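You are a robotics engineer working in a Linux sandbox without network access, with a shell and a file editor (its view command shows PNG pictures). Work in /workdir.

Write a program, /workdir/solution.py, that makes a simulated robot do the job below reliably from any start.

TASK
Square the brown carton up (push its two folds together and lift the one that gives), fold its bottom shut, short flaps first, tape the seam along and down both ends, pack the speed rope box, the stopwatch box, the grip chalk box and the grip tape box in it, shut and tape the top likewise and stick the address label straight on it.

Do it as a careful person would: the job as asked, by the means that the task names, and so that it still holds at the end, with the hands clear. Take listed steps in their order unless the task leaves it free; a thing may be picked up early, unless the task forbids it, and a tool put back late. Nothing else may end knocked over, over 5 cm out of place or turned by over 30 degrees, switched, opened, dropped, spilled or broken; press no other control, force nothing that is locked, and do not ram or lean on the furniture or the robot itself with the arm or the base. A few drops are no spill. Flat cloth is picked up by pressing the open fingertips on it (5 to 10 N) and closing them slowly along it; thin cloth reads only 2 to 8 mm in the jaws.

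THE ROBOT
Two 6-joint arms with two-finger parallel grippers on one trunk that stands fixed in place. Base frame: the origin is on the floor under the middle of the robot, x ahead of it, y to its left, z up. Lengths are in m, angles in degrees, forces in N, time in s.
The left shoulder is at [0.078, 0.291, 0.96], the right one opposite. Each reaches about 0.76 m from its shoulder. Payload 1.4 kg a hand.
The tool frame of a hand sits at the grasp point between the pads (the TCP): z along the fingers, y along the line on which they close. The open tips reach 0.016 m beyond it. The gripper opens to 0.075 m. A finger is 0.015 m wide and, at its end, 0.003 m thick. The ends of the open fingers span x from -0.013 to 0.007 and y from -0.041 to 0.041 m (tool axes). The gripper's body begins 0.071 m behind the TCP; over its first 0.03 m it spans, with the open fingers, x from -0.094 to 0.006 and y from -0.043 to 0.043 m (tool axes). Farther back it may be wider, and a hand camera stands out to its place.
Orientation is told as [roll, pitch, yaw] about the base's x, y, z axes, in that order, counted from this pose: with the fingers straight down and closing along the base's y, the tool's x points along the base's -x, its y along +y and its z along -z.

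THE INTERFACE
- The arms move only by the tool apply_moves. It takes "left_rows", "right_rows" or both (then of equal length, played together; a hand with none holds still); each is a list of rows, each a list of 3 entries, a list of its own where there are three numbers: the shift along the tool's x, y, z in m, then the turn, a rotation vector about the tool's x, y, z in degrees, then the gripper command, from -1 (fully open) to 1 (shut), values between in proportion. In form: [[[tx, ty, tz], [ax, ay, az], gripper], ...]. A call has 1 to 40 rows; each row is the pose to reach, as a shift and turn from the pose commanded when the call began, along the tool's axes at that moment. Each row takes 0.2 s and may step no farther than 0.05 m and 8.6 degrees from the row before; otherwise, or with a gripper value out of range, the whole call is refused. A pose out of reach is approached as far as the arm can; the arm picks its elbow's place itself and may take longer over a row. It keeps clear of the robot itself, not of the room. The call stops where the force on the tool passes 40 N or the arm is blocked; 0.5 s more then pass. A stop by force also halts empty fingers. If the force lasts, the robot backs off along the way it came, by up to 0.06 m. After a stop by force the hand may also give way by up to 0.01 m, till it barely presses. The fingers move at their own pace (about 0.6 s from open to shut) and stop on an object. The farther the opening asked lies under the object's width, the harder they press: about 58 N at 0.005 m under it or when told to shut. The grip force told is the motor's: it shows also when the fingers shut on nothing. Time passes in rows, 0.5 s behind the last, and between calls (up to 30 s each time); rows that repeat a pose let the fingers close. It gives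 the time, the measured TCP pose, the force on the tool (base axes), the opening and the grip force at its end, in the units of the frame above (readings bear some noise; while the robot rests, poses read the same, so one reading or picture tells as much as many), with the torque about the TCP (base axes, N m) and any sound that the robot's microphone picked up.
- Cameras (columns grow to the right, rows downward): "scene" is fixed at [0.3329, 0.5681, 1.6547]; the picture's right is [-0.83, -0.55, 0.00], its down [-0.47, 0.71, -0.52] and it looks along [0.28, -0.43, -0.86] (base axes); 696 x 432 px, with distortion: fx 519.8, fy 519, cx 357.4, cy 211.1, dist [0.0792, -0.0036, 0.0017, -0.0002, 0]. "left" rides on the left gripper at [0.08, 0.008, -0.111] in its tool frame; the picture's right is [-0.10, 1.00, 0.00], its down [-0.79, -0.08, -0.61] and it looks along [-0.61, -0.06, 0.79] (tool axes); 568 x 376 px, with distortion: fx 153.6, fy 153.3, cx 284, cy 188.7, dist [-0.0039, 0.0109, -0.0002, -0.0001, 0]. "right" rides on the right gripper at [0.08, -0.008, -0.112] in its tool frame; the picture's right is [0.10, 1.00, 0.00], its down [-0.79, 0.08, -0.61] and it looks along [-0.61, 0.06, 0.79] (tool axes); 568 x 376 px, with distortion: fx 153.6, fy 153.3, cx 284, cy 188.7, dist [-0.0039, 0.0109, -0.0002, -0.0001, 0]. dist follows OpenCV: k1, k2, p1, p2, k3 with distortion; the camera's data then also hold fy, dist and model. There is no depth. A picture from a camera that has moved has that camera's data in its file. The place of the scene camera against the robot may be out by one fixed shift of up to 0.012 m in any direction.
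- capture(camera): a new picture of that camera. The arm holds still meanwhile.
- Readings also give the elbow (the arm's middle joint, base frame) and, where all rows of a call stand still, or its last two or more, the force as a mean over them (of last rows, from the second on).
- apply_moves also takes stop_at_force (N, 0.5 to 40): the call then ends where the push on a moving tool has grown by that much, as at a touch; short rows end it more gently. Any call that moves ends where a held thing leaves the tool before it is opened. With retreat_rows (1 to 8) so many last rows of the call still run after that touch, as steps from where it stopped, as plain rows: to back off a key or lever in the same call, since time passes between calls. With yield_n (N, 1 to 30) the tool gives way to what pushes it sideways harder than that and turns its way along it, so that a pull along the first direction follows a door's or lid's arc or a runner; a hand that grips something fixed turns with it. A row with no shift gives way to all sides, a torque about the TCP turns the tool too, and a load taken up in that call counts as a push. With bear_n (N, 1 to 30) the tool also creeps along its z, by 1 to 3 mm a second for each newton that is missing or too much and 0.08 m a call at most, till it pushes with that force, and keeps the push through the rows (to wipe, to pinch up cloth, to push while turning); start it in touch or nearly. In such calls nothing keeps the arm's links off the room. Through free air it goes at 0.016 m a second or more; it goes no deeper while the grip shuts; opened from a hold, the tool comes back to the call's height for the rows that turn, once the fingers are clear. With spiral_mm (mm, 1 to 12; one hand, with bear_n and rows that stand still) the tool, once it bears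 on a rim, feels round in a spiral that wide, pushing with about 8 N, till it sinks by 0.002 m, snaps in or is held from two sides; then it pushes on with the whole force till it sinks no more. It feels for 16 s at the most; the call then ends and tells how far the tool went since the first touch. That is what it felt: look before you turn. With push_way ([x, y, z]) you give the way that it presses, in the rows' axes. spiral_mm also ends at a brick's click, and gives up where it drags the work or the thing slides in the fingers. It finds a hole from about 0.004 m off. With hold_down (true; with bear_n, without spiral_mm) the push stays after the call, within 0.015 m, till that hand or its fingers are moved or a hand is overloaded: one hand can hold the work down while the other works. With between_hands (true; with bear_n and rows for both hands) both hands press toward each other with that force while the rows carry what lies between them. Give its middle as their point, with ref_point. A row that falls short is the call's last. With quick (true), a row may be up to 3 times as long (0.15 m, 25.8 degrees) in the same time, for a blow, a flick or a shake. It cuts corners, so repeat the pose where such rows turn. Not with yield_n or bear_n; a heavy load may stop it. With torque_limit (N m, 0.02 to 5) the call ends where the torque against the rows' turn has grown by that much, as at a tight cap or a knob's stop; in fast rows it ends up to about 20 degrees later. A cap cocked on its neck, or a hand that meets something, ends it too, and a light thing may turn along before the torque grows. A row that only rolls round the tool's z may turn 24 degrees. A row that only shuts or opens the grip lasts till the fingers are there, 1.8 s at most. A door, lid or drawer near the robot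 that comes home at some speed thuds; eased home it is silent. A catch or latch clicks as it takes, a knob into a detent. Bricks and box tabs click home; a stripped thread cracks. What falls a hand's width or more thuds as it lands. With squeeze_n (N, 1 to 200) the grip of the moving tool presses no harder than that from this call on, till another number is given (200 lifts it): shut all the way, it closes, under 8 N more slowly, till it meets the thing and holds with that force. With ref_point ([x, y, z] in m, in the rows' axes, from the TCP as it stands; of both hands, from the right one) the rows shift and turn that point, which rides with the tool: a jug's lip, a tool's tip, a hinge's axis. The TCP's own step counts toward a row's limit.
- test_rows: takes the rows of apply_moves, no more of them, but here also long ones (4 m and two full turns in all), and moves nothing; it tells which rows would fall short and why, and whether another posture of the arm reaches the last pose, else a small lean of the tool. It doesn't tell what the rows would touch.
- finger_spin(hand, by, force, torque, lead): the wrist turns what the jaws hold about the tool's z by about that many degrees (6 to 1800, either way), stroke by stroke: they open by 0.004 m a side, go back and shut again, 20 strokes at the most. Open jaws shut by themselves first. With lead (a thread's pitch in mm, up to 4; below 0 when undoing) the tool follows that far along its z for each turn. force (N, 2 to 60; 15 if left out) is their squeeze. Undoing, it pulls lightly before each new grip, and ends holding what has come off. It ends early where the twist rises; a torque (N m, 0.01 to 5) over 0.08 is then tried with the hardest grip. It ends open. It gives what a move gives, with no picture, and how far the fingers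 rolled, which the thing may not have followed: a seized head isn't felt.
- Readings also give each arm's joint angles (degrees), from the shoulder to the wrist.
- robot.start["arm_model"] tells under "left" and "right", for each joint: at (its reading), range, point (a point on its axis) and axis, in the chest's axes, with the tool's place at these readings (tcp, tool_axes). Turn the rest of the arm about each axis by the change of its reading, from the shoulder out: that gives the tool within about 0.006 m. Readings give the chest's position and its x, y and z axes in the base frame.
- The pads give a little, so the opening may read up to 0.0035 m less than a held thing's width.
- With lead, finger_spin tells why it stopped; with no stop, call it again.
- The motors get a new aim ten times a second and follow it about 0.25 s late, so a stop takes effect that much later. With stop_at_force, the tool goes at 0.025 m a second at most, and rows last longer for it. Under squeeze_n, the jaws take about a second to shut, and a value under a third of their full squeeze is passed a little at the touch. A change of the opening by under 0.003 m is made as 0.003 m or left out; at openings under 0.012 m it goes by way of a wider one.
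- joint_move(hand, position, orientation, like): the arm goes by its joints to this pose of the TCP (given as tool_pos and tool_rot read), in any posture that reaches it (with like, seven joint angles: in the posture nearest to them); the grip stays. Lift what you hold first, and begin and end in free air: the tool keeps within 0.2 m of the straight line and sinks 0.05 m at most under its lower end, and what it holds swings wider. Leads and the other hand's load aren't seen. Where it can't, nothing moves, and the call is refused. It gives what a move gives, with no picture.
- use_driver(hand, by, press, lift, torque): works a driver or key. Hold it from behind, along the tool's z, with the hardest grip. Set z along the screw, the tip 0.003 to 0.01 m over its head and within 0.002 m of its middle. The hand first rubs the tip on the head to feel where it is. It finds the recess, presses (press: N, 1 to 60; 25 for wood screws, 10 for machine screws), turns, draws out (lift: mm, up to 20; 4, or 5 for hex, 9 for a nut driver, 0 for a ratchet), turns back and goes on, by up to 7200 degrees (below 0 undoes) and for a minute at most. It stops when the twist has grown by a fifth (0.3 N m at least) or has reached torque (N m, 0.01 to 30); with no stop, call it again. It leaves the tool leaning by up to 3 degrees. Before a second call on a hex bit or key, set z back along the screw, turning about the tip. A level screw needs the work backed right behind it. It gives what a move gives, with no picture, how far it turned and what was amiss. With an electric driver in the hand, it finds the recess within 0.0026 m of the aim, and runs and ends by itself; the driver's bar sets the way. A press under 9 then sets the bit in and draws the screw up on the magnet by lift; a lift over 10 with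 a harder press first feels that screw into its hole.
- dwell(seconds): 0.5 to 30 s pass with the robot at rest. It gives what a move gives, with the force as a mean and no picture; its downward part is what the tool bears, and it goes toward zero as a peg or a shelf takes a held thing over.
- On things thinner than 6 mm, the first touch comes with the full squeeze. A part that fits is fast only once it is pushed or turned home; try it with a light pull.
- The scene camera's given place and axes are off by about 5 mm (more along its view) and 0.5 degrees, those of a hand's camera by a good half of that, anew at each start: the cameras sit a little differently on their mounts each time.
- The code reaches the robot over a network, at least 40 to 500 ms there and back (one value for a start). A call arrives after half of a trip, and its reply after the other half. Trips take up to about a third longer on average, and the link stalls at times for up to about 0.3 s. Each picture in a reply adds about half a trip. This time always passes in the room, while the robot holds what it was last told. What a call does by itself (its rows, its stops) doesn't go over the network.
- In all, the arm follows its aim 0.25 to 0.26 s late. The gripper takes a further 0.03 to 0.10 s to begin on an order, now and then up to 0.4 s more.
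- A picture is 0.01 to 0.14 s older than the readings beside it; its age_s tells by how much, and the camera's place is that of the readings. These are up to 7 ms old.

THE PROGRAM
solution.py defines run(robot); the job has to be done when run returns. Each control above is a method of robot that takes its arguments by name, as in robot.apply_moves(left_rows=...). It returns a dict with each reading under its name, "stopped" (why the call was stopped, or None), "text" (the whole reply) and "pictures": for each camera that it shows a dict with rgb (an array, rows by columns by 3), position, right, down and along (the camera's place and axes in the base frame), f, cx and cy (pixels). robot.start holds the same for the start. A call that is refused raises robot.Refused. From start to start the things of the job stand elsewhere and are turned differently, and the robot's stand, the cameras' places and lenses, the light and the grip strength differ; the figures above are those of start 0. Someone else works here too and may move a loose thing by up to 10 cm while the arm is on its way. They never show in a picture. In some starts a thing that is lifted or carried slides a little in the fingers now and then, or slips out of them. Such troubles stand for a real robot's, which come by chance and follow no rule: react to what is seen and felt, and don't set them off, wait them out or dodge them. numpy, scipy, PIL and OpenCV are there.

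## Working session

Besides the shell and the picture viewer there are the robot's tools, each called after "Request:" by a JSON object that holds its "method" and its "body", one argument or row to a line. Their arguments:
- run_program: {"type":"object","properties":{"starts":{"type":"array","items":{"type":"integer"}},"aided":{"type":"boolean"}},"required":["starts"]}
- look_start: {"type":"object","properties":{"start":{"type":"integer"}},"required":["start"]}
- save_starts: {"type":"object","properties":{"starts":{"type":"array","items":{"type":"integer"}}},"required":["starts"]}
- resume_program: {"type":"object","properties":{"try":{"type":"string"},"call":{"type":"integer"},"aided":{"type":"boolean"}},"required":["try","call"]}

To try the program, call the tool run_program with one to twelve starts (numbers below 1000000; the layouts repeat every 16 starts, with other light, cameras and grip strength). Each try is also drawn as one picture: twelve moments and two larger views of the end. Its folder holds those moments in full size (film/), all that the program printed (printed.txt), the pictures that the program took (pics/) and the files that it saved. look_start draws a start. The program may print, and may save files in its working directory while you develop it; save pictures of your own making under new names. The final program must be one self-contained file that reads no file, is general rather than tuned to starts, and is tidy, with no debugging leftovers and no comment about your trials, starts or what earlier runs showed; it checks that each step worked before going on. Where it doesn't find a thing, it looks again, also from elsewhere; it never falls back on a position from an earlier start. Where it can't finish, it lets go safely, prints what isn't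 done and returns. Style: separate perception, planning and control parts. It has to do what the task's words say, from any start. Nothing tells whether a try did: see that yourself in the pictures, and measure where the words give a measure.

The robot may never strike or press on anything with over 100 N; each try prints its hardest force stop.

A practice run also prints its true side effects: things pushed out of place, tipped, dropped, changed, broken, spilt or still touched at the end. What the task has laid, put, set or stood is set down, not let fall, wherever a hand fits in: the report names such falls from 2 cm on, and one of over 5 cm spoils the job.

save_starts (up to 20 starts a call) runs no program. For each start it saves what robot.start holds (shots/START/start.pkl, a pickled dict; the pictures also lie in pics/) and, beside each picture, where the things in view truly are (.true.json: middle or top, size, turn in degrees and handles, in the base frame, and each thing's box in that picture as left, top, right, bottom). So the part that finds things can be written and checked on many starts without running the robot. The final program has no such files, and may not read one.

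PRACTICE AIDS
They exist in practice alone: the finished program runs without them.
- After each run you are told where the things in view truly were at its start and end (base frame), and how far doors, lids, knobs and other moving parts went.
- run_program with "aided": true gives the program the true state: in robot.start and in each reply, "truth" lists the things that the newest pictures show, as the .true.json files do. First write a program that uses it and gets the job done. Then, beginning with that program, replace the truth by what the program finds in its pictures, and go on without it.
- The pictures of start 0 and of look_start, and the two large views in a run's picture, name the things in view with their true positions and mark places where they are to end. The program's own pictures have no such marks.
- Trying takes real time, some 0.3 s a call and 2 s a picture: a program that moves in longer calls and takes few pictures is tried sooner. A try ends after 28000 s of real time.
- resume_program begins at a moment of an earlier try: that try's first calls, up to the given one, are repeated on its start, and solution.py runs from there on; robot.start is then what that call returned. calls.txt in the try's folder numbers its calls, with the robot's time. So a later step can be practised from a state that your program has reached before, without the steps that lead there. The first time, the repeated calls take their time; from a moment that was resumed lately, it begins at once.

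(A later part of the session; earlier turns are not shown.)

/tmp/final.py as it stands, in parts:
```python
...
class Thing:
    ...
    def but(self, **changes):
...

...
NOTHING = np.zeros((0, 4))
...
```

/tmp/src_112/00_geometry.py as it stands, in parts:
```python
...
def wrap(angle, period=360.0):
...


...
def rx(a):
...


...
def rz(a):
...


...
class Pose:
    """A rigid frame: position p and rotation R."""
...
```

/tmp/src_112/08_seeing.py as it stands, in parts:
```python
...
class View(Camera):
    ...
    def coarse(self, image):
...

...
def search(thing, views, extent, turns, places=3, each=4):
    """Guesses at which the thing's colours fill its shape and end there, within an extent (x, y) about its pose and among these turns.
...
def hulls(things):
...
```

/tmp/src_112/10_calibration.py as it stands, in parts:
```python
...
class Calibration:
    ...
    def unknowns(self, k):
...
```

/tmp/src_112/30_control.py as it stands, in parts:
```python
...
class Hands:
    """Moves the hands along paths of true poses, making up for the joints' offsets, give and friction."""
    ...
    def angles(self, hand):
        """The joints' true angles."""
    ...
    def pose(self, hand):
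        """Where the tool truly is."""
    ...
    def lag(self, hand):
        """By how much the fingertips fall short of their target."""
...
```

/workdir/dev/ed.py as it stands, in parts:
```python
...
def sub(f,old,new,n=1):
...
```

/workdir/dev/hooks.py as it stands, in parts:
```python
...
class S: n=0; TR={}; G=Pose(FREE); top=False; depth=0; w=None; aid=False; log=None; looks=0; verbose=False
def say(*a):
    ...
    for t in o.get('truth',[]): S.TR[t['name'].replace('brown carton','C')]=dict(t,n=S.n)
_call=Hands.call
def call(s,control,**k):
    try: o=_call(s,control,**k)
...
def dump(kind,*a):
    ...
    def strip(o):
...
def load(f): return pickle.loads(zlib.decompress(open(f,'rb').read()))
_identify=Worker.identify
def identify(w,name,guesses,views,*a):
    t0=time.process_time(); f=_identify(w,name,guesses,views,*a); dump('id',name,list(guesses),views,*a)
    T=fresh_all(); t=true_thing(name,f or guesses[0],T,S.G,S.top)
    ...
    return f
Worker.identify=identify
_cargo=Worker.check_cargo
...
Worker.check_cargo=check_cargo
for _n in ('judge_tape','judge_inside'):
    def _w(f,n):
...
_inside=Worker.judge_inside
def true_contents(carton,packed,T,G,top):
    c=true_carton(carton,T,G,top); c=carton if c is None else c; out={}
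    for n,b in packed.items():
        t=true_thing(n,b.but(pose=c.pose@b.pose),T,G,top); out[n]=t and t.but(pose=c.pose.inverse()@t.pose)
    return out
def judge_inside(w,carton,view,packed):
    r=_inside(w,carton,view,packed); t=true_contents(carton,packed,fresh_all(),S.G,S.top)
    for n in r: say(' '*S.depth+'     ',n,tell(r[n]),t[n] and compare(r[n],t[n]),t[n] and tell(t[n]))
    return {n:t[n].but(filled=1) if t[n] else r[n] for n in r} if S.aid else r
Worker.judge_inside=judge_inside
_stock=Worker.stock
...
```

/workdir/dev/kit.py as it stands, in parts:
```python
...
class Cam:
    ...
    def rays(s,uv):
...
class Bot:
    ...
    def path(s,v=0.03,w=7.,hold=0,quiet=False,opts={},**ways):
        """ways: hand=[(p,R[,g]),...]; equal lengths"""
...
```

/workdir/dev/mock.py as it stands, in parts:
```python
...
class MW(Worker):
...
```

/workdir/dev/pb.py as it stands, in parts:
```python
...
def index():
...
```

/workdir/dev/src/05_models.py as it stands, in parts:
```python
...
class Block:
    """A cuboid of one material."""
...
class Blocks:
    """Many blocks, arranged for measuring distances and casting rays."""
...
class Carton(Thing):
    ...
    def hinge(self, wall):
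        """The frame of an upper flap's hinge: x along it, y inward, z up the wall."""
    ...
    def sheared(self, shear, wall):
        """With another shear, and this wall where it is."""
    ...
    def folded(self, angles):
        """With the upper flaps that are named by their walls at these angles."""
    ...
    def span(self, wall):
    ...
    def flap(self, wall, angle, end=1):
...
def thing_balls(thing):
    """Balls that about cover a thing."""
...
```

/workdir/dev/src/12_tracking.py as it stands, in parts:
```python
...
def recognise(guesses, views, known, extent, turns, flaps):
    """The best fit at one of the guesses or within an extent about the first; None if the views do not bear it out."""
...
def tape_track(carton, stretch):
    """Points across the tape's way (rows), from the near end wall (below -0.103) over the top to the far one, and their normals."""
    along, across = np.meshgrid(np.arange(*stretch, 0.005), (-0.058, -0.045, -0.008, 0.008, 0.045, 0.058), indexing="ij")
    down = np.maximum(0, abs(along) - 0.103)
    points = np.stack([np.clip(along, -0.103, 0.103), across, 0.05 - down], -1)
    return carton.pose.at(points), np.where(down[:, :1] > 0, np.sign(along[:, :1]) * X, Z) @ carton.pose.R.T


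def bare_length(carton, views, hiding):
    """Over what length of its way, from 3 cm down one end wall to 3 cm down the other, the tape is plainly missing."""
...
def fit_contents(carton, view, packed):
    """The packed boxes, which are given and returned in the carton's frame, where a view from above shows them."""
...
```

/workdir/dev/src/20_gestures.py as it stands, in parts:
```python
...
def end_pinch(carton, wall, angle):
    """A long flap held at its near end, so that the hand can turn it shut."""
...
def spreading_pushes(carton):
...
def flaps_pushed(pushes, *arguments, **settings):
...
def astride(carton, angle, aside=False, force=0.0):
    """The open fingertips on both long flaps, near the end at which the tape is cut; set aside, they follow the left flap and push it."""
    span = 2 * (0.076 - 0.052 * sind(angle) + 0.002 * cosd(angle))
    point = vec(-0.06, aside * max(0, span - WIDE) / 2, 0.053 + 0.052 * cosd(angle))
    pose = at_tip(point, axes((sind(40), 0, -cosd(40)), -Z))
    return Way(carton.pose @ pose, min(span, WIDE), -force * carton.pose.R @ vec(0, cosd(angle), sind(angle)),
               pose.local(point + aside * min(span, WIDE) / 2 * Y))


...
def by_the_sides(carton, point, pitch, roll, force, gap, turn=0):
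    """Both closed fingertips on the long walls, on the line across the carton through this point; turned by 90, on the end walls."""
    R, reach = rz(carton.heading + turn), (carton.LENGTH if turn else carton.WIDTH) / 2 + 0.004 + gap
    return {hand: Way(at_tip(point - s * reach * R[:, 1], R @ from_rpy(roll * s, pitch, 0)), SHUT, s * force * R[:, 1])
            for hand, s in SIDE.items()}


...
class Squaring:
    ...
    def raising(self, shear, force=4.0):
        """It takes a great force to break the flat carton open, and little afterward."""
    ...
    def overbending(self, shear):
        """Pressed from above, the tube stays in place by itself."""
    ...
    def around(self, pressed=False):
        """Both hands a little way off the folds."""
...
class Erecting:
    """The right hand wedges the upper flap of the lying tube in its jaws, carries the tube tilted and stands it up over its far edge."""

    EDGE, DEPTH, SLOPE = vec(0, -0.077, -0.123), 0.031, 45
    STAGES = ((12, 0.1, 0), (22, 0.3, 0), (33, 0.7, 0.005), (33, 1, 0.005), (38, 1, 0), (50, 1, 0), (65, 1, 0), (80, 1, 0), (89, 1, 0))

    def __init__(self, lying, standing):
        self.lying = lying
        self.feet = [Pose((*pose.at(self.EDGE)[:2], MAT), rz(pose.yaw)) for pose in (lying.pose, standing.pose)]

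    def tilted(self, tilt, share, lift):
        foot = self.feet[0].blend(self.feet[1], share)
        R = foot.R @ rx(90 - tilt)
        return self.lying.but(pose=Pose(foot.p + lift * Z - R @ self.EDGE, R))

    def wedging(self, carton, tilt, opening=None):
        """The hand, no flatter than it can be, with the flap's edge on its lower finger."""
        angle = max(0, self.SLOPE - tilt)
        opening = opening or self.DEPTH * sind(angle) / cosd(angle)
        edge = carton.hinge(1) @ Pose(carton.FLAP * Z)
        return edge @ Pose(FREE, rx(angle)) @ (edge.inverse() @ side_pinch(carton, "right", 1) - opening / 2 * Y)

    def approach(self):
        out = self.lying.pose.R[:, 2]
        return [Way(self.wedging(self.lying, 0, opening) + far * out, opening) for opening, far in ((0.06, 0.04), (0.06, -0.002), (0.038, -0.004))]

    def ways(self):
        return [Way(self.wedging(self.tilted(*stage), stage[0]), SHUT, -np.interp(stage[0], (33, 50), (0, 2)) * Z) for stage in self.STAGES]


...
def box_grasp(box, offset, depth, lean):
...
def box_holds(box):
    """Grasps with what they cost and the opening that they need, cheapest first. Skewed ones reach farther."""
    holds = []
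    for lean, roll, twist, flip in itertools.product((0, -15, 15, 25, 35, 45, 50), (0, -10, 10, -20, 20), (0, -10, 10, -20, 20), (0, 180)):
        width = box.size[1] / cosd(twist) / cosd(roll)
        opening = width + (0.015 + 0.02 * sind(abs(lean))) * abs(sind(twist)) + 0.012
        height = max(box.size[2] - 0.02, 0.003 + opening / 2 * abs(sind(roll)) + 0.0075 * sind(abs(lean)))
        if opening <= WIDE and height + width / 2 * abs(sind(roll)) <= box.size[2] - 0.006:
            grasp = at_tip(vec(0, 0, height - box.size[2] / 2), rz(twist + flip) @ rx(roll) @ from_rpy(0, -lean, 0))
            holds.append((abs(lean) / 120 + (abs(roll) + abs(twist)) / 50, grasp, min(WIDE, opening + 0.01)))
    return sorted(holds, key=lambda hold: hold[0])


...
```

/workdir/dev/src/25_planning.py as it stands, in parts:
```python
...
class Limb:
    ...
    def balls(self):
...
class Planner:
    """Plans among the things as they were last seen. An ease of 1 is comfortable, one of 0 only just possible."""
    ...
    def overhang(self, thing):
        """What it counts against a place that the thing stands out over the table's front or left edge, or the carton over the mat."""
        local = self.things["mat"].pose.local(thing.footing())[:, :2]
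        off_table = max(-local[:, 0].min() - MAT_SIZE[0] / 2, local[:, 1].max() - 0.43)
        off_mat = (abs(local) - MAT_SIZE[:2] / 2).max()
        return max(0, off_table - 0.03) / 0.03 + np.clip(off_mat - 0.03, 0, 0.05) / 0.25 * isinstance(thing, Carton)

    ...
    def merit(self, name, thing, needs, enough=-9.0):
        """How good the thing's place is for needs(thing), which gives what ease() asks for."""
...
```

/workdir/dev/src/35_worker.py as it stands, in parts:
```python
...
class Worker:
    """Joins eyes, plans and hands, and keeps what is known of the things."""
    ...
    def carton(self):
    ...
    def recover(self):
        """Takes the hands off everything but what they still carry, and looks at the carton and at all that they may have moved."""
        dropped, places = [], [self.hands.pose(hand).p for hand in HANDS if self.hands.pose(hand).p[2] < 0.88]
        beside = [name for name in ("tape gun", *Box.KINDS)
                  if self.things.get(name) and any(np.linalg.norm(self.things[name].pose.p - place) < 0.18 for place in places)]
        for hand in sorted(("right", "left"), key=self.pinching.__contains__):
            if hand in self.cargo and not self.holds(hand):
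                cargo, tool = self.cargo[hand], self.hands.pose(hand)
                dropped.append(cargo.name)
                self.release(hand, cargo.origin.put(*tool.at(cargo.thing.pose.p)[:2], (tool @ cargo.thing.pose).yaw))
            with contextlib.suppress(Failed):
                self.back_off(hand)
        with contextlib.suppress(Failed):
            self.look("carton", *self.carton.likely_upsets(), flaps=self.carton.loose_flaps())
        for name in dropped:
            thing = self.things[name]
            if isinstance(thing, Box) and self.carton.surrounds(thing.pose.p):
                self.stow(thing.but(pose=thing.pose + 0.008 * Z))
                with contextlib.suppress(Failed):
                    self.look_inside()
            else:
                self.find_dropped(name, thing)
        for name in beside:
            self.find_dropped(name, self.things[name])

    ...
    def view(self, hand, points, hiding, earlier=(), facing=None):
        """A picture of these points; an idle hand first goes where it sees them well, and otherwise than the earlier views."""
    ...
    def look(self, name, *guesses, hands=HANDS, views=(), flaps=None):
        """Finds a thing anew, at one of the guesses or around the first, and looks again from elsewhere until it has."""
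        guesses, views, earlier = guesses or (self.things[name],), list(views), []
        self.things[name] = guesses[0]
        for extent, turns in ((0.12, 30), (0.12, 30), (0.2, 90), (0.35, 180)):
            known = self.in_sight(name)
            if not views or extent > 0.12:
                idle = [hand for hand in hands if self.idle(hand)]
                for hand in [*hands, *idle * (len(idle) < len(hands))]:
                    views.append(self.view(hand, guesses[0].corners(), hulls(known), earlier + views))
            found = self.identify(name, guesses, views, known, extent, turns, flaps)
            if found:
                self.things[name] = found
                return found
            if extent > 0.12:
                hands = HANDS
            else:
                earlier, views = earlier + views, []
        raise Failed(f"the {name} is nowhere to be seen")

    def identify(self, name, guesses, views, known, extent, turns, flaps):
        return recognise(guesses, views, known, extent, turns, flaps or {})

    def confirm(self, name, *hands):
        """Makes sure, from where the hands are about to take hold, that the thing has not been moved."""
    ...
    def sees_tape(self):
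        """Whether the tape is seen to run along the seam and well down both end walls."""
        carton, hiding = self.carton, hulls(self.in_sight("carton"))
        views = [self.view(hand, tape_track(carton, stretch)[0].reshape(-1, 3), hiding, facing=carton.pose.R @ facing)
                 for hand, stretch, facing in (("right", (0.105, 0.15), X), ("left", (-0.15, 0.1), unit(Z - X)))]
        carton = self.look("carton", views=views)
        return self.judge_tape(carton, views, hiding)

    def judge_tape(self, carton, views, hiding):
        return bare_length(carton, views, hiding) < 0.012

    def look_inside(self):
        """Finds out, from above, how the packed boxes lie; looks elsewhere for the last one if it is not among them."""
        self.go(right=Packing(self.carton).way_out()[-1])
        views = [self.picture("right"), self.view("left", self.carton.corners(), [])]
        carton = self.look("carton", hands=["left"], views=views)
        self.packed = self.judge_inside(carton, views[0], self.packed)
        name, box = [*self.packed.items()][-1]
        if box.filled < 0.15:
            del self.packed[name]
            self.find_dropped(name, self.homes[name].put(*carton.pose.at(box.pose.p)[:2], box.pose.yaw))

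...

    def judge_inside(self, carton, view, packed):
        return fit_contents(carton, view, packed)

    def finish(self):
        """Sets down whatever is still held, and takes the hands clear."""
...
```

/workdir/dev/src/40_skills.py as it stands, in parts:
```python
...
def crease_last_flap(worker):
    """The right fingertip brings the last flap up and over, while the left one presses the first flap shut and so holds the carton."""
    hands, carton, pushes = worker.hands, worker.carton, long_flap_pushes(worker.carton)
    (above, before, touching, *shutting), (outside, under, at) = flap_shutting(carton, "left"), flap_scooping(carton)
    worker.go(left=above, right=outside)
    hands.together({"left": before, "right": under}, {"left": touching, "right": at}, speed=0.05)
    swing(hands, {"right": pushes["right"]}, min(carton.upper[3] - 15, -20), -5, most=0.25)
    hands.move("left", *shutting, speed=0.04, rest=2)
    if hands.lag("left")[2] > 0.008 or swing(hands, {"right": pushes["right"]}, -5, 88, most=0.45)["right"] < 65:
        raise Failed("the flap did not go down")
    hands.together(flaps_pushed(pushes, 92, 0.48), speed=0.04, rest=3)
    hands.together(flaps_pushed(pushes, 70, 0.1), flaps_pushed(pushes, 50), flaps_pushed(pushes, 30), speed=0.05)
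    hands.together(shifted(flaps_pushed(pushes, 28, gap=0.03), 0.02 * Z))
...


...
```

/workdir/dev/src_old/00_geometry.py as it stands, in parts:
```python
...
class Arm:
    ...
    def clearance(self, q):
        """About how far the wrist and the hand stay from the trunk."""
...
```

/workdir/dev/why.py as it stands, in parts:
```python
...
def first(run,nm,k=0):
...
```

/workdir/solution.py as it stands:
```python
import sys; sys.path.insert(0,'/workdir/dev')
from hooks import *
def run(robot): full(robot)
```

```bash
cd /workdir/dev; cp -r src /tmp/src_pre_wrap; cat > wrap.py <<'E'
"""wraps lines over 130 chars inside brackets; AST stays the same"""
import glob,ast,tokenize,io,sys
W=130
def once(text,skip):
    L=text.split('\n'); toks=list(tokenize.generate_tokens(io.StringIO(text).readline))
    for n,l in enumerate(L,1):
        if len(l)<=W or l in skip: continue
        stack=[]; cands=[]; lam=False
        for i,t in enumerate(toks):
            if t.start[0]>n: break
            if t.start[0]==n and stack:
                prev=toks[i-1]; col=stack[-1][0]; kind=None
                if prev.string==',' and prev.end[0]==n and not stack[-1][1]: kind=0
                elif t.string=='for': kind=-0.5
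                elif t.string=='if' and stack[-1][2]: kind=-0.4
                elif t.string in('+','-') and l[t.start[1]-1]==' ' and l[t.end[1]]==' ': kind=0.6
                if kind is not None and t.start[1]<=W and col+len(l)-t.start[1]<=W and l[:t.start[1]].strip():
                    cands.append((len(stack)+kind,-t.start[1],col))
            if t.type==tokenize.OP and t.string in '([{': stack.append([t.end[1],False,False])
            elif t.type==tokenize.OP and t.string in ')]}': stack.pop()
            elif stack and t.string in('for','lambda'): stack[-1][1]=True; stack[-1][2]|=t.string=='for'
            elif stack and t.string in('in',':'): stack[-1][1]=False
        if not cands: skip.add(l); continue
        _,p,col=min(cands); p=-p
        L[n-1:n]=[l[:p].rstrip(),' '*col+l[p:]]; print('\n'.join(L[n-1:n+1]))
        return '\n'.join(L)
for f in sorted(glob.glob('/workdir/dev/src/*.py')):
    s=o=open(f).read(); skip=set()
    while (r:=once(s,skip)): s=r
    assert ast.dump(ast.parse(s))==ast.dump(ast.parse(o))
    if '-w' in sys.argv: open(f,'w').write(s)
    for l in skip: print('LEFT',f[-16:],l)
E
python wrap.py | cut -c1-150
```

```text
            return self.but(form=form, size=size,
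                            pose=self.pose @ Pose((size[2] - self.size[2]) / 2 * Z, rz(90 * (form + self.form == 2))))
        shapes = [self.sheared(np.clip(self.shear + change, 4, 140), 3)
                  for change in (-36, -26, -16, -8, 8, 16, 26, 36) if self.limp()]
        return Block(self.hinge(wall) @ turned @ Pose(Z * self.FLAP / 2), (self.span(wall) - 0.008, self.BOARD, self.FLAP),
                     "card")
            self.keep(view.shows(self.points[:, None],
                                 self.pixels[:, None] + vec(-3, 0, 3)[:, None] * self.normal[:, None]).all(1))
        sizes = (view.STEP / view.K[0, 0]) ** 2 * (rays[near] @ view.pose.R[:,
                                                                            2]) ** 3 * (depth < view.coarse(view.clear_to)[near])
LEFT src/08_seeing.py     """Guesses at which the thing's colours fill its shape and end there, within an extent (x, y) about its pose and among these
            shifts = [(all_lines(thing.varied(*step).blocks()) - all_lines(blocks)) * 100
                      for step in np.diag(self.THING_SPREAD) / 100]
        add("label feeder", Feeder(Pose((middle[0] + 0.26, -0.3, TABLE + Feeder.SIZE[2] / 2))), (0.15, 0.25),
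            np.arange(-48, 49, 6))
LEFT 0_calibration.py     """The joint offsets, arm bases and camera mounts under which all pictures agree with each other and with the things' shapes
            carton = max((doubted(as_it_stands(carton.folded({wall: angle}), views, others),
                                  min(abs(angle - before[wall]) / 8, 6))
            fits += [doubted(refit(guess, [view], others), 1 + 5 * k)
                     for guess in next(search(form, [within_walls], (0.05, 0.05), turns, each=3))]
LEFT c/12_tracking.py     """Points across the tape's way (rows), from the near end wall (below -0.103) over the top to the far one, and their normals
TOWING_HOLDS = [lambda carton: {"right": Way(towing_pinch(carton), SHUT)},
                lambda carton: {"right": Way(towing_pinch(carton, 1), SHUT)},
        force = np.interp(shear, (17, 26, 40, 80),
                          (force, min(force, 12), 8, 4)) if self.flat else min(4, 1.5 + (shear - self.start) / 12)
        return {"left": self.stop(0.007, -8 * Z * pressed),
                "right": self.fold(self.start, -3 * Z * (pressed and self.flat), 0.012)}
    STAGES = ((12, 0.1, 0), (22, 0.3, 0), (33, 0.7, 0.005), (33, 1, 0.005), (38, 1, 0), (50, 1, 0), (65, 1, 0), (80, 1, 0),
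              (89, 1, 0))
        return [Way(self.wedging(self.lying, 0, opening) + far * out, opening)
                for opening, far in ((0.06, 0.04), (0.06, -0.002), (0.038, -0.004))]
        return [Way(self.wedging(self.tilted(*stage), stage[0]), SHUT, -np.interp(stage[0], (33, 50), (0, 2)) * Z)
                for stage in self.STAGES]
    for lean, roll, twist, flip in itertools.product((0, -15, 15, 25, 35, 45, 50), (0, -10, 10, -20, 20), (0, -10, 10, -20, 20),
                                                     (0, 180)):
        return box_grasp(box, -0.045, 0.014, 8) if box.name == cls.ROPE else box_grasp(box, cls.PLACES[box.name][1] - cls.TIPS,
                                                                                       0.012, -9)
LEFT c/20_gestures.py     """The rope lies along the carton's left wall; the other boxes stand crosswise beside it, the lowest one last and in the mid
LEFT c/20_gestures.py     """Both closed fingertips on the long walls, on the line across the carton through this point; turned by 90, on the end wall
LEFT c/20_gestures.py     """The right hand wedges the upper flap of the lying tube in its jaws, carries the tube tilted and stands it up over its far
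LEFT c/20_gestures.py     """The open fingertips on both long flaps, near the end at which the tape is cut; set aside, they follow the left flap and p
LOOKOUTS = [vec(*posture)
            for posture in itertools.product((-15, 0, 15, 30), (-10, 12, 35), (65, 85, 105), (25, 55, 80), (60, 90, 120), (0,))]
        limbs = [Limb(self.arms[hand], self.arms[hand].solve(way.pose_for(self.arms[hand])),
                      WIDE if way.jaws is None else way.jaws)
        return np.vstack([NOTHING] + [thing_balls(shape) for shape in shapes] + [limb.balls()
                                                                                 for limb in limbs if limb.angles is not None])
        worst = min([1.0, clearance(room, Blocks(hulls(shapes))) / 0.02] + [clearance(thing_balls(shape), obstacles) / 0.012
                                                                            for shape in shapes])
                room = min(clearance(np.vstack([tips, rising]), obstacles), clearance(rest, obstacles) - 0.005,
                           clearance(rest, table))
        for cost, *change in sorted((math.hypot(x, y) / 0.3 + abs(turn) / 70, x, y, turn) for x in steps for y in steps
                                    for turn in turns):
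            wanted = np.interp(np.linspace(0, 1, len(poses) + 1)[1:], (0, 0.4, 0.6, 1),
                               np.minimum(0.012, (first, 1, 1, last)) - 0.002)
            path = max([path] + [[Pose(halfway + (x, y, 0), thing.pose.blend(goal.pose, t).R), goal.pose] for x, y, t in bends],
                       key=slack)
        goals = [box.varied(length * cosd(way), length * sind(way), 0) for way in range(0, 360, 15)
                 for length in (0.02, 0.04, 0.07, 0.1)]
            return min(clearance(balls, obstacles), clearance(balls, table), apart(balls, beside) + 0.005,
                       (arm.margin(angles) + 3) / 100)
        ends = [(arm.tool(limb.angles).p, room(limb.angles) - 0.004),
                (arm.tool(goal).p, room(goal, other_at_last.balls()) - 0.004)]
            return min(room(q) - min(0.025, *(least + 0.1 * np.linalg.norm(arm.tool(q).p - p) for p, least in ends))
                       for q in postures)
                       key=lambda path: sum(abs(nodes[a] - nodes[b]) @ (2, 2, 1.5, 1, 1, 0.5) + 5
                                            for a, b in zip(path, path[1:])))
LEFT c/25_planning.py         """The hands' routes in the order in which they are best taken, and their least slack; one may have to wait aside first.
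LEFT c/25_planning.py         """What it counts against a place that the thing stands out over the table's front or left edge, or the carton over the 
        return {hand: Limb(hands.arms[hand], hands.aim[hand],
                           hands.jaws[hand] if hand not in self.cargo else self.cargo[hand].width,
                hands.follow(speed=0.2, spin=40, rest=4, curved=True,
                             **{hand: [hands.arms[hand].tool(posture)] for hand in HANDS})
        held = [cargo.thing.but(pose=self.hands.pose(hand) @ cargo.thing.pose)
                for hand, cargo in self.cargo.items() if cargo.name != name]
LEFT src/35_worker.py         """Takes the hands off everything but what they still carry, and looks at the carton and at all that they may have moved
        return distance < 0.012 and angle < 3 or distance < 0.03 and angle < 7 and planner.merit("carton", worker.carton,
                                                                                                 needs) > best - 0.25
        return hand, grasp, planner.station(name, box_at(worker, name, x, y, box.pose.yaw), needs(hand, grasp),
                                            (0, -20, 20, -40, 40), 0.18)
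        hand, grasp, goal = min(map(nearer, sorted({hand for _, hand, _ in holds})),
                                key=lambda move: move[2].pose.gap(spot.pose)[0])
    worker.until(done, lambda: worker.put_back(*worker.cargo) if worker.cargo else ferry(worker, name, spot()),
                 f"move the {name}", tries)
    return [carton, carton.sheared(130, 3)], [first.around(True), first.raising(75), second.raising(95),
                                              {"right": second.overbending(135)},
    ranges = {wall: (min(angle, carton.upper[wall]) - 10, min(90, max(angle, carton.upper[wall]) + 20))
              for wall, angle in expected.items()}
        if all(sign * (goal - angle) < 5 for angle in angles.values()) or max(np.linalg.norm(hands.lag(hand))
                                                                              for hand in pushes) > 0.03:
    return end_pinch(carton, wall, angle), 0.045 * carton.hinge(wall).R @ rx(-angle) @ Z - 0.03 * carton.pose.R[:,
                                                                                                                0] * (angle > -30)
    moments += [flaps_pushed(short, 0, gap=0.012), flaps_pushed(short, 128), {"left": Way(spread, SHUT)},
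                {"left": Way(spread, 0.05) + back}]
    moments += [{"left": Way(turned) + shift, "right": covering_push(carton).way(57)}
                for shift in (FREE, off_the_end(carton, turned))]
    hands.move("left", *[astride(carton, start + share * (90 - start), True, 7 * share) for share in np.linspace(0, 1, 8)],
               speed=0.04, rest=2)
    hands.move("left", Way(push=0.15 * holding_down(carton)), Way(back, push=FREE), up, Way(aside, SHUT), beside + 0.025 * Z,
               speed=0.08)
    return shapes + [upright.folded({1: -110, 3: -110})], moments + [flaps_pushed(spreading_pushes(upright), angle)
                                                                     for angle in (0, -124)]
                worker.until(lambda: packing().room_beside_rope() > 0.094, lambda: shove_rope(worker),
                             "shove the rope to the wall")
        views.append(worker.view("left", np.vstack([shown.corners()] * 4 + [worker.carton.corners()[:32]]), [], views,
                                 shown.pose.R[:, 2]))
LEFT src/40_skills.py     """The left hand turns a long flap over the short ones and keeps hold of it; for the first, the right hand holds these down.
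LEFT src/40_skills.py     Until a short flap stands between the long ones, a push at its middle would shear the tube: it begins next to the held wall.
LEFT src/40_skills.py     """The right fingertip brings the last flap up and over, while the left one presses the first flap shut and so holds the car
```

```bash
cd /workdir/dev; sed -n '258,262p;298,301p' src/08_seeing.py; sed -n 53,58p src/10_calibration.py; grep -n -A3 'def camera_motions' src/*.py; grep -n 'camera_motions' src/*.py; sed -n '214,217p;347,350p' src/20_gestures.py; sed -n '76,89p' src/25_planning.py; sed -n '227,232p;364,379p;438,443p' src/40_skills.py; grep -n 'exerted\|on_level' src/*.py *.py | cut -c1-80 | head -20
```

```text
        near = rays @ middle > (widest - 0.01 if widest > 0 else -1)
        hits = Blocks(blocks + others).hits(view.pose.p, rays[near])
        first, depth = hits.argmin(0), hits.min(0)
        sizes = (view.STEP / view.K[0, 0]) ** 2 * (rays[near] @ view.pose.R[:, 2]) ** 3 * (depth < view.coarse(view.clear_to)[near])
        for material in {block.material for block in blocks}:
    """Guesses at which the thing's colours fill its shape and end there, within an extent (x, y) about its pose and among these turns.

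    Yields some guesses for each of the best places."""
    cell, layer = 0.005, 0.025

class Calibration:
    """The joint offsets, arm bases and camera mounts under which all pictures agree with each other and with the things' shapes."""

    ARM_SPREAD = [0.7, 0.8, 0.8, 2.0, 2.5, 2.5] + [0.002] * 3 + [0.25] * 3 + [0.002, 0.002, 0.004, 0.4, 0.5]
    VIEW_SPREAD = [0.0006] * 3 + [0.12] * 3
src/10_calibration.py:91:    def camera_motions(self):
src/10_calibration.py-92-        """How each camera shifts and turns with each unknown."""
src/10_calibration.py-93-        motions = np.zeros((len(self.views), 6, len(self.x)))
src/10_calibration.py-94-        for k, view in enumerate(self.views):
src/10_calibration.py:68:            normal, gradient = self.feature_equations(self.camera_motions(), scale)
src/10_calibration.py:91:    def camera_motions(self):
src/10_calibration.py:122:        motions, size = self.camera_motions(), len(self.x)
    def raising(self, shear, force=4.0):
        """It takes a great force to break the flat carton open, and little afterward."""
        force = np.interp(shear, (17, 26, 40, 80), (force, min(force, 12), 8, 4)) if self.flat else min(4, 1.5 + (shear - self.start) / 12)
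        return {"left": self.stop(0, 0.85 * force * (self.diagonal(shear) @ self.along) * self.along - 8 * Z),
    """The rope lies along the carton's left wall; the other boxes stand crosswise beside it, the lowest one last and in the middle.

    What is packed is given by name, in the carton's frame."""


    def room_for(self, shapes, moments):
        """Balls that cover these shapes, and the arms at these moments."""
        limbs = [Limb(self.arms[hand], self.arms[hand].solve(way.pose_for(self.arms[hand])), WIDE if way.jaws is None else way.jaws)
                 for moment in moments for hand, way in moment.items()]
        return np.vstack([NOTHING] + [thing_balls(shape) for shape in shapes] + [limb.balls() for limb in limbs if limb.angles is not None])

    def ease(self, name, shapes, moments, room=NOTHING, enough=-9.0):
        """The ease with which these shapes of a thing, and the hands at these moments, fit in; gives up under `enough`.

        The shapes also have to leave some room free, which is given by balls."""
        obstacles, table, fingers = self.obstacles(name), self.table(), 2 * len(FINGER_BALLS)
        worst = min([1.0, clearance(room, Blocks(hulls(shapes))) / 0.02] + [clearance(thing_balls(shape), obstacles) / 0.012 for shape in shapes])
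        for moment in moments:
def squaring_needs(carton):
    tube = carton.sheared(80, 3)
    first, second = Squaring(carton), Squaring(tube)
    return [carton, carton.sheared(130, 3)], [first.around(True), first.raising(75), second.raising(95), {"right": second.overbending(135)},
                                              {"right": Erecting(tube, tube).approach()[0]}]

            ways[holder] = Way(push=holding - ways[OTHER[holder]].push * (1, 1, 0))
        hands.together(ways, speed=0.04)
        for hand, push in pushes.items():
            angles[hand] = push.angle(hands.pose(hand), ahead[hand])
            moments[hand] = np.clip(moments[hand] + 0.008 * sign * (ahead[hand] - angles[hand]), 0.1, most)
        if all(sign * (goal - angle) < 5 for angle in angles.values()) or max(np.linalg.norm(hands.lag(hand)) for hand in pushes) > 0.03:
            break
    return angles


def crease_short_flap(worker, hand):
    """One hand holds the open tube by a long flap; the other overbends a short flap, so that it stays about shut.

    Until a short flap stands between the long ones, a push at its middle would shear the tube: it begins next to the held wall."""
    hands, holder, wall, held = worker.hands, OTHER[hand], 1 - SIDE[hand], 2 + SIDE[hand]
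    if holder not in worker.pinching:

def end_pinching(carton, wall):
    """The left hand's pose at the end of a long flap as it stands, and from where it comes."""
    angle = carton.upper[wall]
    return end_pinch(carton, wall, angle), 0.045 * carton.hinge(wall).R @ rx(-angle) @ Z - 0.03 * carton.pose.R[:, 0] * (angle > -30)

src/00_geometry.py:253:    def on_level(self, pixels, z):
src/30_control.py:69:    def exerted(self, hand):
b3.py:10:        c=chroma(cv2.blur(v.rgb,(2,2))[::3,::3]); g=v.on_level(px,0.72)
dk_old.py:38:        print(f"#{N[0]} t={H.reading['clock']} {tag} {h[0]} {np.rou
dk_old.py:112:def force(H,*hs): print('      F',[np.round(H.exerted(h),1).tolist
fl.py:68:        g=TR['red tape gun']; print('     roller by arm',np.round(W.loc
fl.py:132:    m,P,Q=best; grab(H,h,P,size[1]); H.shift(h,0.07*Z,rest=3); print('
hooks.py:24:            print(S.n,f"{s.reading['clock']:.0f}s",who,*[f"{h[0]} la
```

```bash
cd /workdir/dev; export OMP_NUM_THREADS=1 OPENBLAS_NUM_THREADS=1; cat > /tmp/e3.py <<'E'
import sys,re; sys.path.insert(0,'/workdir/dev')
from ed import *
sub('05_','''            return self.but(form=form, size=size, pose=self.pose @ Pose((size[2] - self.size[2]) / 2 * Z, rz(90 * (form + self.form == 2))))
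''','''            turn = 90 if {form, self.form} == {0, 2} else 0
            return self.but(form=form, size=size, pose=self.pose @ Pose((size[2] - self.size[2]) / 2 * Z, rz(turn)))
''')
sub('05_','''        return Block(self.hinge(wall) @ turned @ Pose(Z * self.FLAP / 2), (self.span(wall) - 0.008, self.BOARD, self.FLAP), "card")
''','''        size = self.span(wall) - 0.008, self.BOARD, self.FLAP
        return Block(self.hinge(wall) @ turned @ Pose(Z * self.FLAP / 2), size, "card")
''')
sub('08_','''        sizes = (view.STEP / view.K[0, 0]) ** 2 * (rays[near] @ view.pose.R[:, 2]) ** 3 * (depth < view.coarse(view.clear_to)[near])
''','''        unhidden = depth < view.coarse(view.clear_to)[near]
        sizes = (view.STEP / view.K[0, 0]) ** 2 * (rays[near] @ view.pose.R[:, 2]) ** 3 * unhidden
''')
sub('08_','''Guesses at which the thing's colours fill its shape and end there, within an extent (x, y) about its pose and among these turns.

    Yields some guesses for each of the best places."""''','''Guesses at which the thing's colours fill its shape and end there, some for each of the best places.

    They lie within an extent (x, y) about its pose, and among these turns."""''')
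sub('10_',"The joint offsets, arm bases and camera mounts under which all pictures agree with each other and with the things' shapes.","The joint offsets, arm bases and camera mounts under which the pictures agree with each other and the things' shapes.")
sub('10_',"        for k, view in enumerate(self.views):\n            for j","        for k in range(len(self.views)):\n            for j") if "        for k, view in enumerate(self.views):\n            for j" in open('/workdir/dev/src/10_calibration.py').read() else print('look')
sub('12_',"Points across the tape's way (rows), from the near end wall (below -0.103) over the top to the far one, and their normals.","Rows of points across the tape's way, and their normals: the near end wall (below -0.103), the top, the far one.")
sub('20_','''        force = np.interp(shear, (17, 26, 40, 80), (force, min(force, 12), 8, 4)) if self.flat else min(4, 1.5 + (shear - self.start) / 12)
''','''        breaking = np.interp(shear, (17, 26, 40, 80), (force, min(force, 12), 8, 4))
        force = breaking if self.flat else min(4, 1.5 + (shear - self.start) / 12)
''')
sub('20_',"    STAGES = ((12, 0.1, 0), (22, 0.3, 0), (33, 0.7, 0.005), (33, 1, 0.005), (38, 1, 0), (50, 1, 0), (65, 1, 0), (80, 1, 0), (89, 1, 0))","    STAGES = ((12, 0.1, 0), (22, 0.3, 0), (33, 0.7, 0.005), (33, 1, 0.005),\n              (38, 1, 0), (50, 1, 0), (65, 1, 0), (80, 1, 0), (89, 1, 0))")
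sub('20_','''    holds = []
    for lean, roll, twist, flip in itertools.product((0, -15, 15, 25, 35, 45, 50), (0, -10, 10, -20, 20), (0, -10, 10, -20, 20), (0, 180)):''','''    holds, skews = [], (0, -10, 10, -20, 20)
    for lean, roll, twist, flip in itertools.product((0, -15, 15, 25, 35, 45, 50), skews, skews, (0, 180)):''')
sub('20_','''        return box_grasp(box, -0.045, 0.014, 8) if box.name == cls.ROPE else box_grasp(box, cls.PLACES[box.name][1] - cls.TIPS, 0.012, -9)
''','''        if box.name == cls.ROPE:
            return box_grasp(box, -0.045, 0.014, 8)
        return box_grasp(box, cls.PLACES[box.name][1] - cls.TIPS, 0.012, -9)
''')
sub('20_',"The rope lies along the carton's left wall; the other boxes stand crosswise beside it, the lowest one last and in the middle.","The rope lies along the carton's left wall, the other boxes crosswise beside it, the lowest one last and in the middle.")
sub('20_',"Both closed fingertips on the long walls, on the line across the carton through this point; turned by 90, on the end walls.","Both closed fingertips on the long walls, level with this point; turned by 90, on the end walls.")
sub('20_',"The right hand wedges the upper flap of the lying tube in its jaws, carries the tube tilted and stands it up over its far edge.","The right hand wedges the lying tube's upper flap in its jaws, carries it tilted and stands it up over its far edge.")
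sub('20_',"The open fingertips on both long flaps, near the end at which the tape is cut; set aside, they follow the left flap and push it.","The open fingertips on both long flaps, near the end at which the tape is cut; set aside, they push the left flap.")
sub('25_','''        return np.vstack([NOTHING] + [thing_balls(shape) for shape in shapes] + [limb.balls() for limb in limbs if limb.angles is not None])
''','''        return np.vstack([NOTHING, *map(thing_balls, shapes), *(limb.balls() for limb in limbs if limb.angles is not None)])
''')
sub('25_','''        worst = min([1.0, clearance(room, Blocks(hulls(shapes))) / 0.02] + [clearance(thing_balls(shape), obstacles) / 0.012 for shape in shapes])
''','''        worst = min(1.0, clearance(room, Blocks(hulls(shapes))) / 0.02,
                    *(clearance(thing_balls(shape), obstacles) / 0.012 for shape in shapes))
''')
sub('25_',"The hands' routes in the order in which they are best taken, and their least slack; one may have to wait aside first.","The hands' routes in their best order, and their least slack; one hand may have to wait aside first.")
sub('25_',"What it counts against a place that the thing stands out over the table's front or left edge, or the carton over the mat.","The penalty for standing out over the table's front or left edge; for the carton, over the mat's edges.")
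sub('35_',"Takes the hands off everything but what they still carry, and looks at the carton and at all that they may have moved.","Takes the hands off all but what they still carry, and looks at the carton and at all that they may have moved.")
sub('40_','''        return distance < 0.012 and angle < 3 or distance < 0.03 and angle < 7 and planner.merit("carton", worker.carton, needs) > best - 0.25
''','''        close, near = distance < 0.012 and angle < 3, distance < 0.03 and angle < 7
        return close or near and planner.merit("carton", worker.carton, needs) > best - 0.25
''')
sub('40_','''    return [carton, carton.sheared(130, 3)], [first.around(True), first.raising(75), second.raising(95), {"right": second.overbending(135)},
                                              {"right": Erecting(tube, tube).approach()[0]}]
''','''    alone = [{"right": second.overbending(135)}, {"right": Erecting(tube, tube).approach()[0]}]
    return [carton, carton.sheared(130, 3)], [first.around(True), first.raising(75), second.raising(95), *alone]
''')
sub('40_','''        if all(sign * (goal - angle) < 5 for angle in angles.values()) or max(np.linalg.norm(hands.lag(hand)) for hand in pushes) > 0.03:
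''','''        held_up = max(np.linalg.norm(hands.lag(hand)) for hand in pushes) > 0.03
        if held_up or all(sign * (goal - angle) < 5 for angle in angles.values()):
''')
sub('40_','''    return end_pinch(carton, wall, angle), 0.045 * carton.hinge(wall).R @ rx(-angle) @ Z - 0.03 * carton.pose.R[:, 0] * (angle > -30)
''','''    back = 0.045 * carton.hinge(wall).R @ rx(-angle) @ Z - 0.03 * carton.pose.R[:, 0] * (angle > -30)
    return end_pinch(carton, wall, angle), back
''')
sub('40_','''    return shapes + [upright.folded({1: -110, 3: -110})], moments + [flaps_pushed(spreading_pushes(upright), angle) for angle in (0, -124)]
''','''    moments += [flaps_pushed(spreading_pushes(upright), angle) for angle in (0, -124)]
    return shapes + [upright.folded({1: -110, 3: -110})], moments
''')
sub('40_',"The left hand turns a long flap over the short ones and keeps hold of it; for the first, the right hand holds these down.","The left hand turns a long flap over the short ones and keeps hold; for the first, the right hand holds these down.")
sub('40_',"Until a short flap stands between the long ones, a push at its middle would shear the tube: it begins next to the held wall.","Until a short flap stands between the long ones, a push at its middle would shear the tube: it begins at the held wall.")
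sub('40_',"The right fingertip brings the last flap up and over, while the left one presses the first flap shut and so holds the carton.","The right fingertip brings the last flap up and over; the left one presses the first flap shut and so holds the carton.")
# dev-only parts
s=open('/workdir/dev/src/30_control.py').read(); ex=re.search(r'    def exerted\(.*?\n\n(?=    def )',s,re.S)[0]
open('/workdir/dev/src/30_control.py','w').write(s.replace(ex,''))
s=open('/workdir/dev/src/00_geometry.py').read(); open('/workdir/dev/src/00_geometry.py','w').write(s[:s.index('\n    def on_level')])
h=open('/workdir/dev/hooks.py').read()
h=h.replace("_call=Hands.call\n",''.join(l[4:]+'\n' for l in ex.strip('\n').split('\n'))+"Hands.exerted=exerted\n_call=Hands.call\n"); open('/workdir/dev/hooks.py','w').write(h)
E
python /tmp/e3.py; python wrap.py -w | grep LEFT; sed -n 91,102p src/10_calibration.py; python build.py; grep -n 'identify\|judge_' mock.py | cut -c1-220
```

```text
look
    def camera_motions(self):
        """How each camera shifts and turns with each unknown."""
        motions = np.zeros((len(self.views), 6, len(self.x)))
        for k, view in enumerate(self.views):
            unknowns = self.unknowns(k)
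            own, here = (self.x * self.spread)[unknowns], self.camera(k, (self.x * self.spread)[unknowns])[0]
            for n, step in zip(unknowns, np.diag(0.01 * self.spread[unknowns])):
                moved = self.camera(k, own + step)[0]
                motions[k, :, n] = 100 * np.r_[moved.p - here.p, cv2.Rodrigues(moved.R @ here.R.T)[0][:, 0]]
        return motions

    def feature_equations(self, motions, scale):
unused ['__matmul__', '__sub__', 'run']
3507 {100: 434, 120: 99, 130: 0, 140: 0, 150: 0}
camera_motions ['view']
identify ['name']
act ['seen']
41:    def identify(s,name,guesses,*a): return guesses[0]
44:    def judge_inside(s,c,views,packed):
```

```bash
cd /workdir/dev; sed -n 28,75p mock.py | cut -c1-240; cat dk.py | head -30 | cut -c1-200
```

```text
                for n,b in ob.items(): s.note(who,n.replace(' box','')+' '+h[0],clearance(B[h] if h not in w.cargo else B[h][-45:],b)*1e3,-3 if any(x in who for x in('ferry','put_in','take_','put_gun','drag_box','shove','part_')) else 3)
    def note(s,who,what,v,lim):
        if v<lim: s.bad[who,what]=min(v,s.bad.get((who,what),99))
class MW(Worker):
    def __init__(s,k):
        super().__init__(Robot); V,arms,T,W,G=pickle.load(open(f'/workdir/dev/cal/sw{k}.pkl','rb')); o=things(T)
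        H=s.hands; H.__class__=MH; H.arms.update(arms); H.w=s; H.width=dict.fromkeys(HANDS,0); H.bad={}; H.calls=H.rows=0; s.pics=0
        for n in Box.KINDS: W[n]=o[n].but(pose=G@o[n].pose)
        s.things.update(W); s.first_seen=dict(W); s.log=[]
        for v in V: s.lens[v.name]=copy.copy(v); s.lens[v.name].clear_to=np.where(v.hidden,0,9).astype(np.float32)
        for h in HANDS: H.aim[h]=PARK
    def picture(s,h):
        s.pics+=1; v=copy.copy(s.lens[h]); v.pose=s.hands.pose(h)@s.hands.arms[h].mount; return v
    def identify(s,name,guesses,*a): return guesses[0]
    def check_cargo(s,h,views): return s.cargo[h].grasp
    def sees_tape(s): s.look('carton'); return True
    def judge_inside(s,c,views,packed):
        f=sys._getframe(2).f_code.co_name; P=dict(packed)
        if f=='shove_rope': P[Packing.ROPE]=P[Packing.ROPE].varied(0,0.042,0)
        if f=='part_boxes': P[Packing.CHALK]=P[Packing.CHALK].varied(0.03,0,0); P[Packing.TAPE]=P[Packing.TAPE].varied(-0.03,0,0)
        return {n:b.but(filled=1) for n,b in P.items()}
    def recover(s): raise RuntimeError('recover')
_station=Planner.station; _routes=Planner.routes; _holds=Planner.box_holds; LOG=[]
def station(s,name,wish,needs,*a,**k):
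    r=_station(s,name,wish,needs,*a,**k); m=s.merit(name,r,needs)
    if m<0.7 and not caller().startswith('make_') or V: LOG.append(f"{caller().split(':')[0][:5]}/{getattr(needs,'__name__','crea')[:4]} {name.split()[-2] if name!='carton' else ''}({r.pose.p[0]:.2f},{r.pose.p[1]:.2f},{r.pose.yaw:.0f}) {m:.
    return r
def routes(s,l,g):
    p,sl=_routes(s,l,g)
    if sl<-0.008: LOG.append(f'[slack {caller()} {sl*1e3:.0f}]')
    return p,sl
Planner.station=station; Planner.routes=routes
def _logged(n):
    f=getattr(sol,n)
    def g(w,name,spot):
        b=w.things[name].pose.p; LOG.append(f'{n[0].upper()}{"pre" if w.carton.shear<15 else ""}:{name.split()[-2][:4]}({b[0]:.2f},{b[1]:.2f})') if n!='ferry' or w.carton.shear<15 or b[0]>0.62 else 0
        return f(w,name,spot)
    sol.__dict__[n]=g
_logged('ferry'); _logged('drag_box')
V='-v' in sys.argv
if __name__=='__main__':
  for k in eval(sys.argv[1]):
    w=MW(k); t=time.time(); LOG.clear()
    try:
        for what,step in STEPS[1:]: step(w)
        w.finish(); r='ok'
    except BaseException as e:
        c=e.__context__ or e; tb=traceback.extract_tb(c.__traceback__); r='FAIL '+repr(c)+' '+' < '.join(f'{x.name}:{x.lineno}' for x in tb[::-1][:7])
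"""development kit: the solution's parts plus tracing, checkpoints and truth"""
import glob,pickle,os,sys,json,time,types
if 'sol' not in sys.modules:
    sol=types.ModuleType('sol'); sys.modules['sol']=sol
    for f in sorted(glob.glob('/workdir/dev/src/*.py')): exec(compile(open(f).read(),f,'exec'),sol.__dict__)
import sol
from sol import *
np.set_printoptions(precision=3,suppress=True,linewidth=200)
A=vec
def tile(ims,out,cols=2,scale=1):
    ims=[cv2.resize(np.ascontiguousarray(i[...,::-1]),None,fx=scale,fy=scale,interpolation=cv2.INTER_CUBIC if scale>=1 else cv2.INTER_AREA) for i in ims]
    H=max(i.shape[0] for i in ims); W=max(i.shape[1] for i in ims); rows=-(-len(ims)//cols)
    o=np.zeros((rows*H,cols*W,3),np.uint8)
    for k,i in enumerate(ims): o[k//cols*H:k//cols*H+i.shape[0],k%cols*W:k%cols*W+i.shape[1]]=i
    cv2.imwrite(out,o)

def crop(v,point,r,gamma=0.8):
    c=v.project(np.asarray(point)); im=cv2.getRectSubPix(v.rgb,(2*r,2*r),(float(c[0]),float(c[1])))
    im=(255*(im/255.)**gamma).astype(np.uint8)
    return im[::-1,::-1] if v.name in HANDS else im
def things(T):
    """models from a truth dict of the start"""
    o={n:Box(n,Pose(T[n]['centre'],rz(T[n]['yaw']))) for n in Box.KINDS if n in T}
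    if 'red tape gun' in T: t=T['red tape gun']; o['gun']=Gun(Pose(t['centre'],rz(t['yaw'])))
    if 'address label' in T: t=T['address label']; L=Pose(t['centre'],rz(t['yaw']+90)); o['label']=Label(L); o['feeder']=Feeder(L@Pose((0.044,0,-0.0385)))
    if 'carton leaflet' in T: t=T['carton leaflet']; o['placard']=Placard(Pose((*t['centre'][:2],0.72),rz(t['yaw']+90))@Pose((-0.094,0,0)))
    c=T['C']; F=Pose(c['centre'],rz(c['yaw'])); a=3.4
    o['carton']=Carton(F@Pose((0.076*cosd(a),0,0.076*sind(a)),rx(90)),a)
    return o
def draw(v,blocks,im=None,s=3,col=(255,255,0)):
```

```bash
cd /workdir/dev; export OMP_NUM_THREADS=1 OPENBLAS_NUM_THREADS=1; cat > /tmp/e4.py <<'E'
import sys,re; sys.path.insert(0,'/workdir/dev')
from ed import *
sub('10_',"        for k, view in enumerate(self.views):\n            unknowns = self.unknowns(k)\n            own","        for k in range(len(self.views)):\n            unknowns = self.unknowns(k)\n            own")
sub('35_',"self.identify(name, guesses, views, known, extent, turns, flaps)","recognise(guesses, views, known, extent, turns, flaps or {})")
sub('35_','''    def identify(self, name, guesses, views, known, extent, turns, flaps):
        return recognise(guesses, views, known, extent, turns, flaps or {})

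''','')
sub('35_','''        carton = self.look("carton", views=views)
        return self.judge_tape(carton, views, hiding)

    def judge_tape(self, carton, views, hiding):
        return bare_length(carton, views, hiding) < 0.012
''','''        return bare_length(self.look("carton", views=views), views, hiding) < 0.012
''')
sub('35_',"self.judge_inside(carton, views[0], self.packed)","fit_contents(carton, views[0], self.packed)")
sub('35_','''    def judge_inside(self, carton, view, packed):
        return fit_contents(carton, view, packed)

''','')
h=open('hooks.py').read()
h=h.replace('''_identify=Worker.identify
def identify(w,name,guesses,views,*a):
    t0=time.process_time(); f=_identify(w,name,guesses,views,*a);''','''_identify=sol.recognise
def identify(guesses,views,*a):
    F=sys._getframe(1)
    if F.f_code.co_name!='look': return _identify(guesses,views,*a)
    name=F.f_locals['name']; t0=time.process_time(); f=_identify(guesses,views,*a);''')
h=h.replace("Worker.identify=identify","sol.recognise=identify")
a=h.index("for _n in ('judge_tape'"); b=h.index("def true_contents")
h=h[:a]+'''_bare,_inside=sol.bare_length,sol.fit_contents
def judge_tape(*a):
    dump('judge_tape',*a); r=_bare(*a); say(' '*S.depth+f'  ~{S.n} judge_tape',r<0.012,r); return r
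sol.bare_length=judge_tape
'''+h[b:]
h=h.replace('''def judge_inside(w,carton,view,packed):
    r=_inside(w,carton,view,packed);''','''def judge_inside(carton,view,packed):
    dump('judge_inside',carton,view,packed); say(' '*S.depth+f'  ~{S.n} judge_inside'); r=_inside(carton,view,packed);''')
h=h.replace("Worker.judge_inside=judge_inside","sol.fit_contents=judge_inside")
open('hooks.py','w').write(h)
m=open('mock.py').read()
m=m.replace("    def identify(s,name,guesses,*a): return guesses[0]\n","")
m=m.replace("    def judge_inside(s,c,views,packed):","    def judge_inside(c,views,packed):")
m=m.replace("_station=Planner.station;","sol.recognise=lambda guesses,*a:guesses[0]; sol.fit_contents=MW.judge_inside\n_station=Planner.station;")
open('mock.py','w').write(m)
E
python /tmp/e4.py; python build.py; python -c "import hooks"; (python mock.py '[0,3,5,14]' > /tmp/m1.txt 2>&1 & python mock.py '[8,9,12,13]' > /tmp/m2.txt 2>&1; wait); cat /tmp/m1.txt /tmp/m2.txt | cut -c1-420
```

```text
unused ['__matmul__', '__sub__', 'run']
3497 {100: 434, 120: 99, 130: 0, 140: 0, 150: 0}
act ['seen']
== 0 ok calls 525 rows 5865 pics 114 18s
   F:rope(0.68,0.25) F:chal(0.76,0.11) D:chal(0.76,0.11) F:chal(0.71,0.20)
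   
== 3 ok calls 534 rows 5917 pics 116 42s
   Fpre:chal(0.71,-0.03) Dpre:chal(0.71,-0.03) Fpre:stop(0.39,0.18) F:chal(0.69,0.04) F:tape(0.64,0.22) [slack take_box:832 -9]
   
== 5 ok calls 527 rows 5787 pics 114 44s
   Fpre:chal(0.52,0.19) bring/squa (0.42,-0.08,-96) 0.7 bring/top_ (0.47,-0.07,-41) 0.5
   play:678 apart -14
== 14 ok calls 565 rows 6246 pics 126 38s
   Fpre:rope(0.46,0.23) F:chal(0.62,0.14) F:tape(0.75,0.13) D:tape(0.75,0.13) F:tape(0.65,0.16) F:stop(0.71,0.25) D:stop(0.71,0.25) F:stop(0.63,0.20)
   
== 8 ok calls 542 rows 5879 pics 122 46s
   Fpre:rope(0.42,0.37) bring/top_ (0.52,-0.01,-31) 0.3
   play:678 apart -1
== 9 ok calls 546 rows 5925 pics 118 73s
   Fpre:chal(0.47,0.18) Fpre:tape(0.59,0.13) Fpre:stop(0.31,0.20) bring/top_ (0.49,-0.07,-36) 0.5
   
== 12 ok calls 546 rows 5978 pics 118 72s
   Fpre:chal(0.51,0.07) spot/asid tape(0.52,0.24,0) 0.7 Fpre:tape(0.60,-0.26) spot/asid tape(0.52,0.24,0) 0.7 Fpre:tape(0.59,-0.08) spot/asid tape(0.57,0.23,0) 0.6 Fpre:tape(0.51,0.06) bring/squa (0.42,-0.20,-109) 0.5
   
== 13 ok calls 534 rows 5839 pics 114 52s
   Fpre:tape(0.52,0.22) bring/top_ (0.50,-0.02,-31) 0.4
   
```

```bash
cd /workdir; python dev/build.py /workdir/solution.py; python -c "import solution; print(solution.run)"; rm -rf __pycache__; cp -r dev/src /tmp/src_113
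df -h /workdir | tail -1; du -sh runs | tail -1
```

```text
unused ['__matmul__', '__sub__', 'run']
3497 {100: 434, 120: 99, 130: 0, 140: 0, 150: 0}
act ['seen']
<function run at 0x7f7532ef4400>
/dev/vda        252G   12G   70G  14% /
8.0G	runs
```

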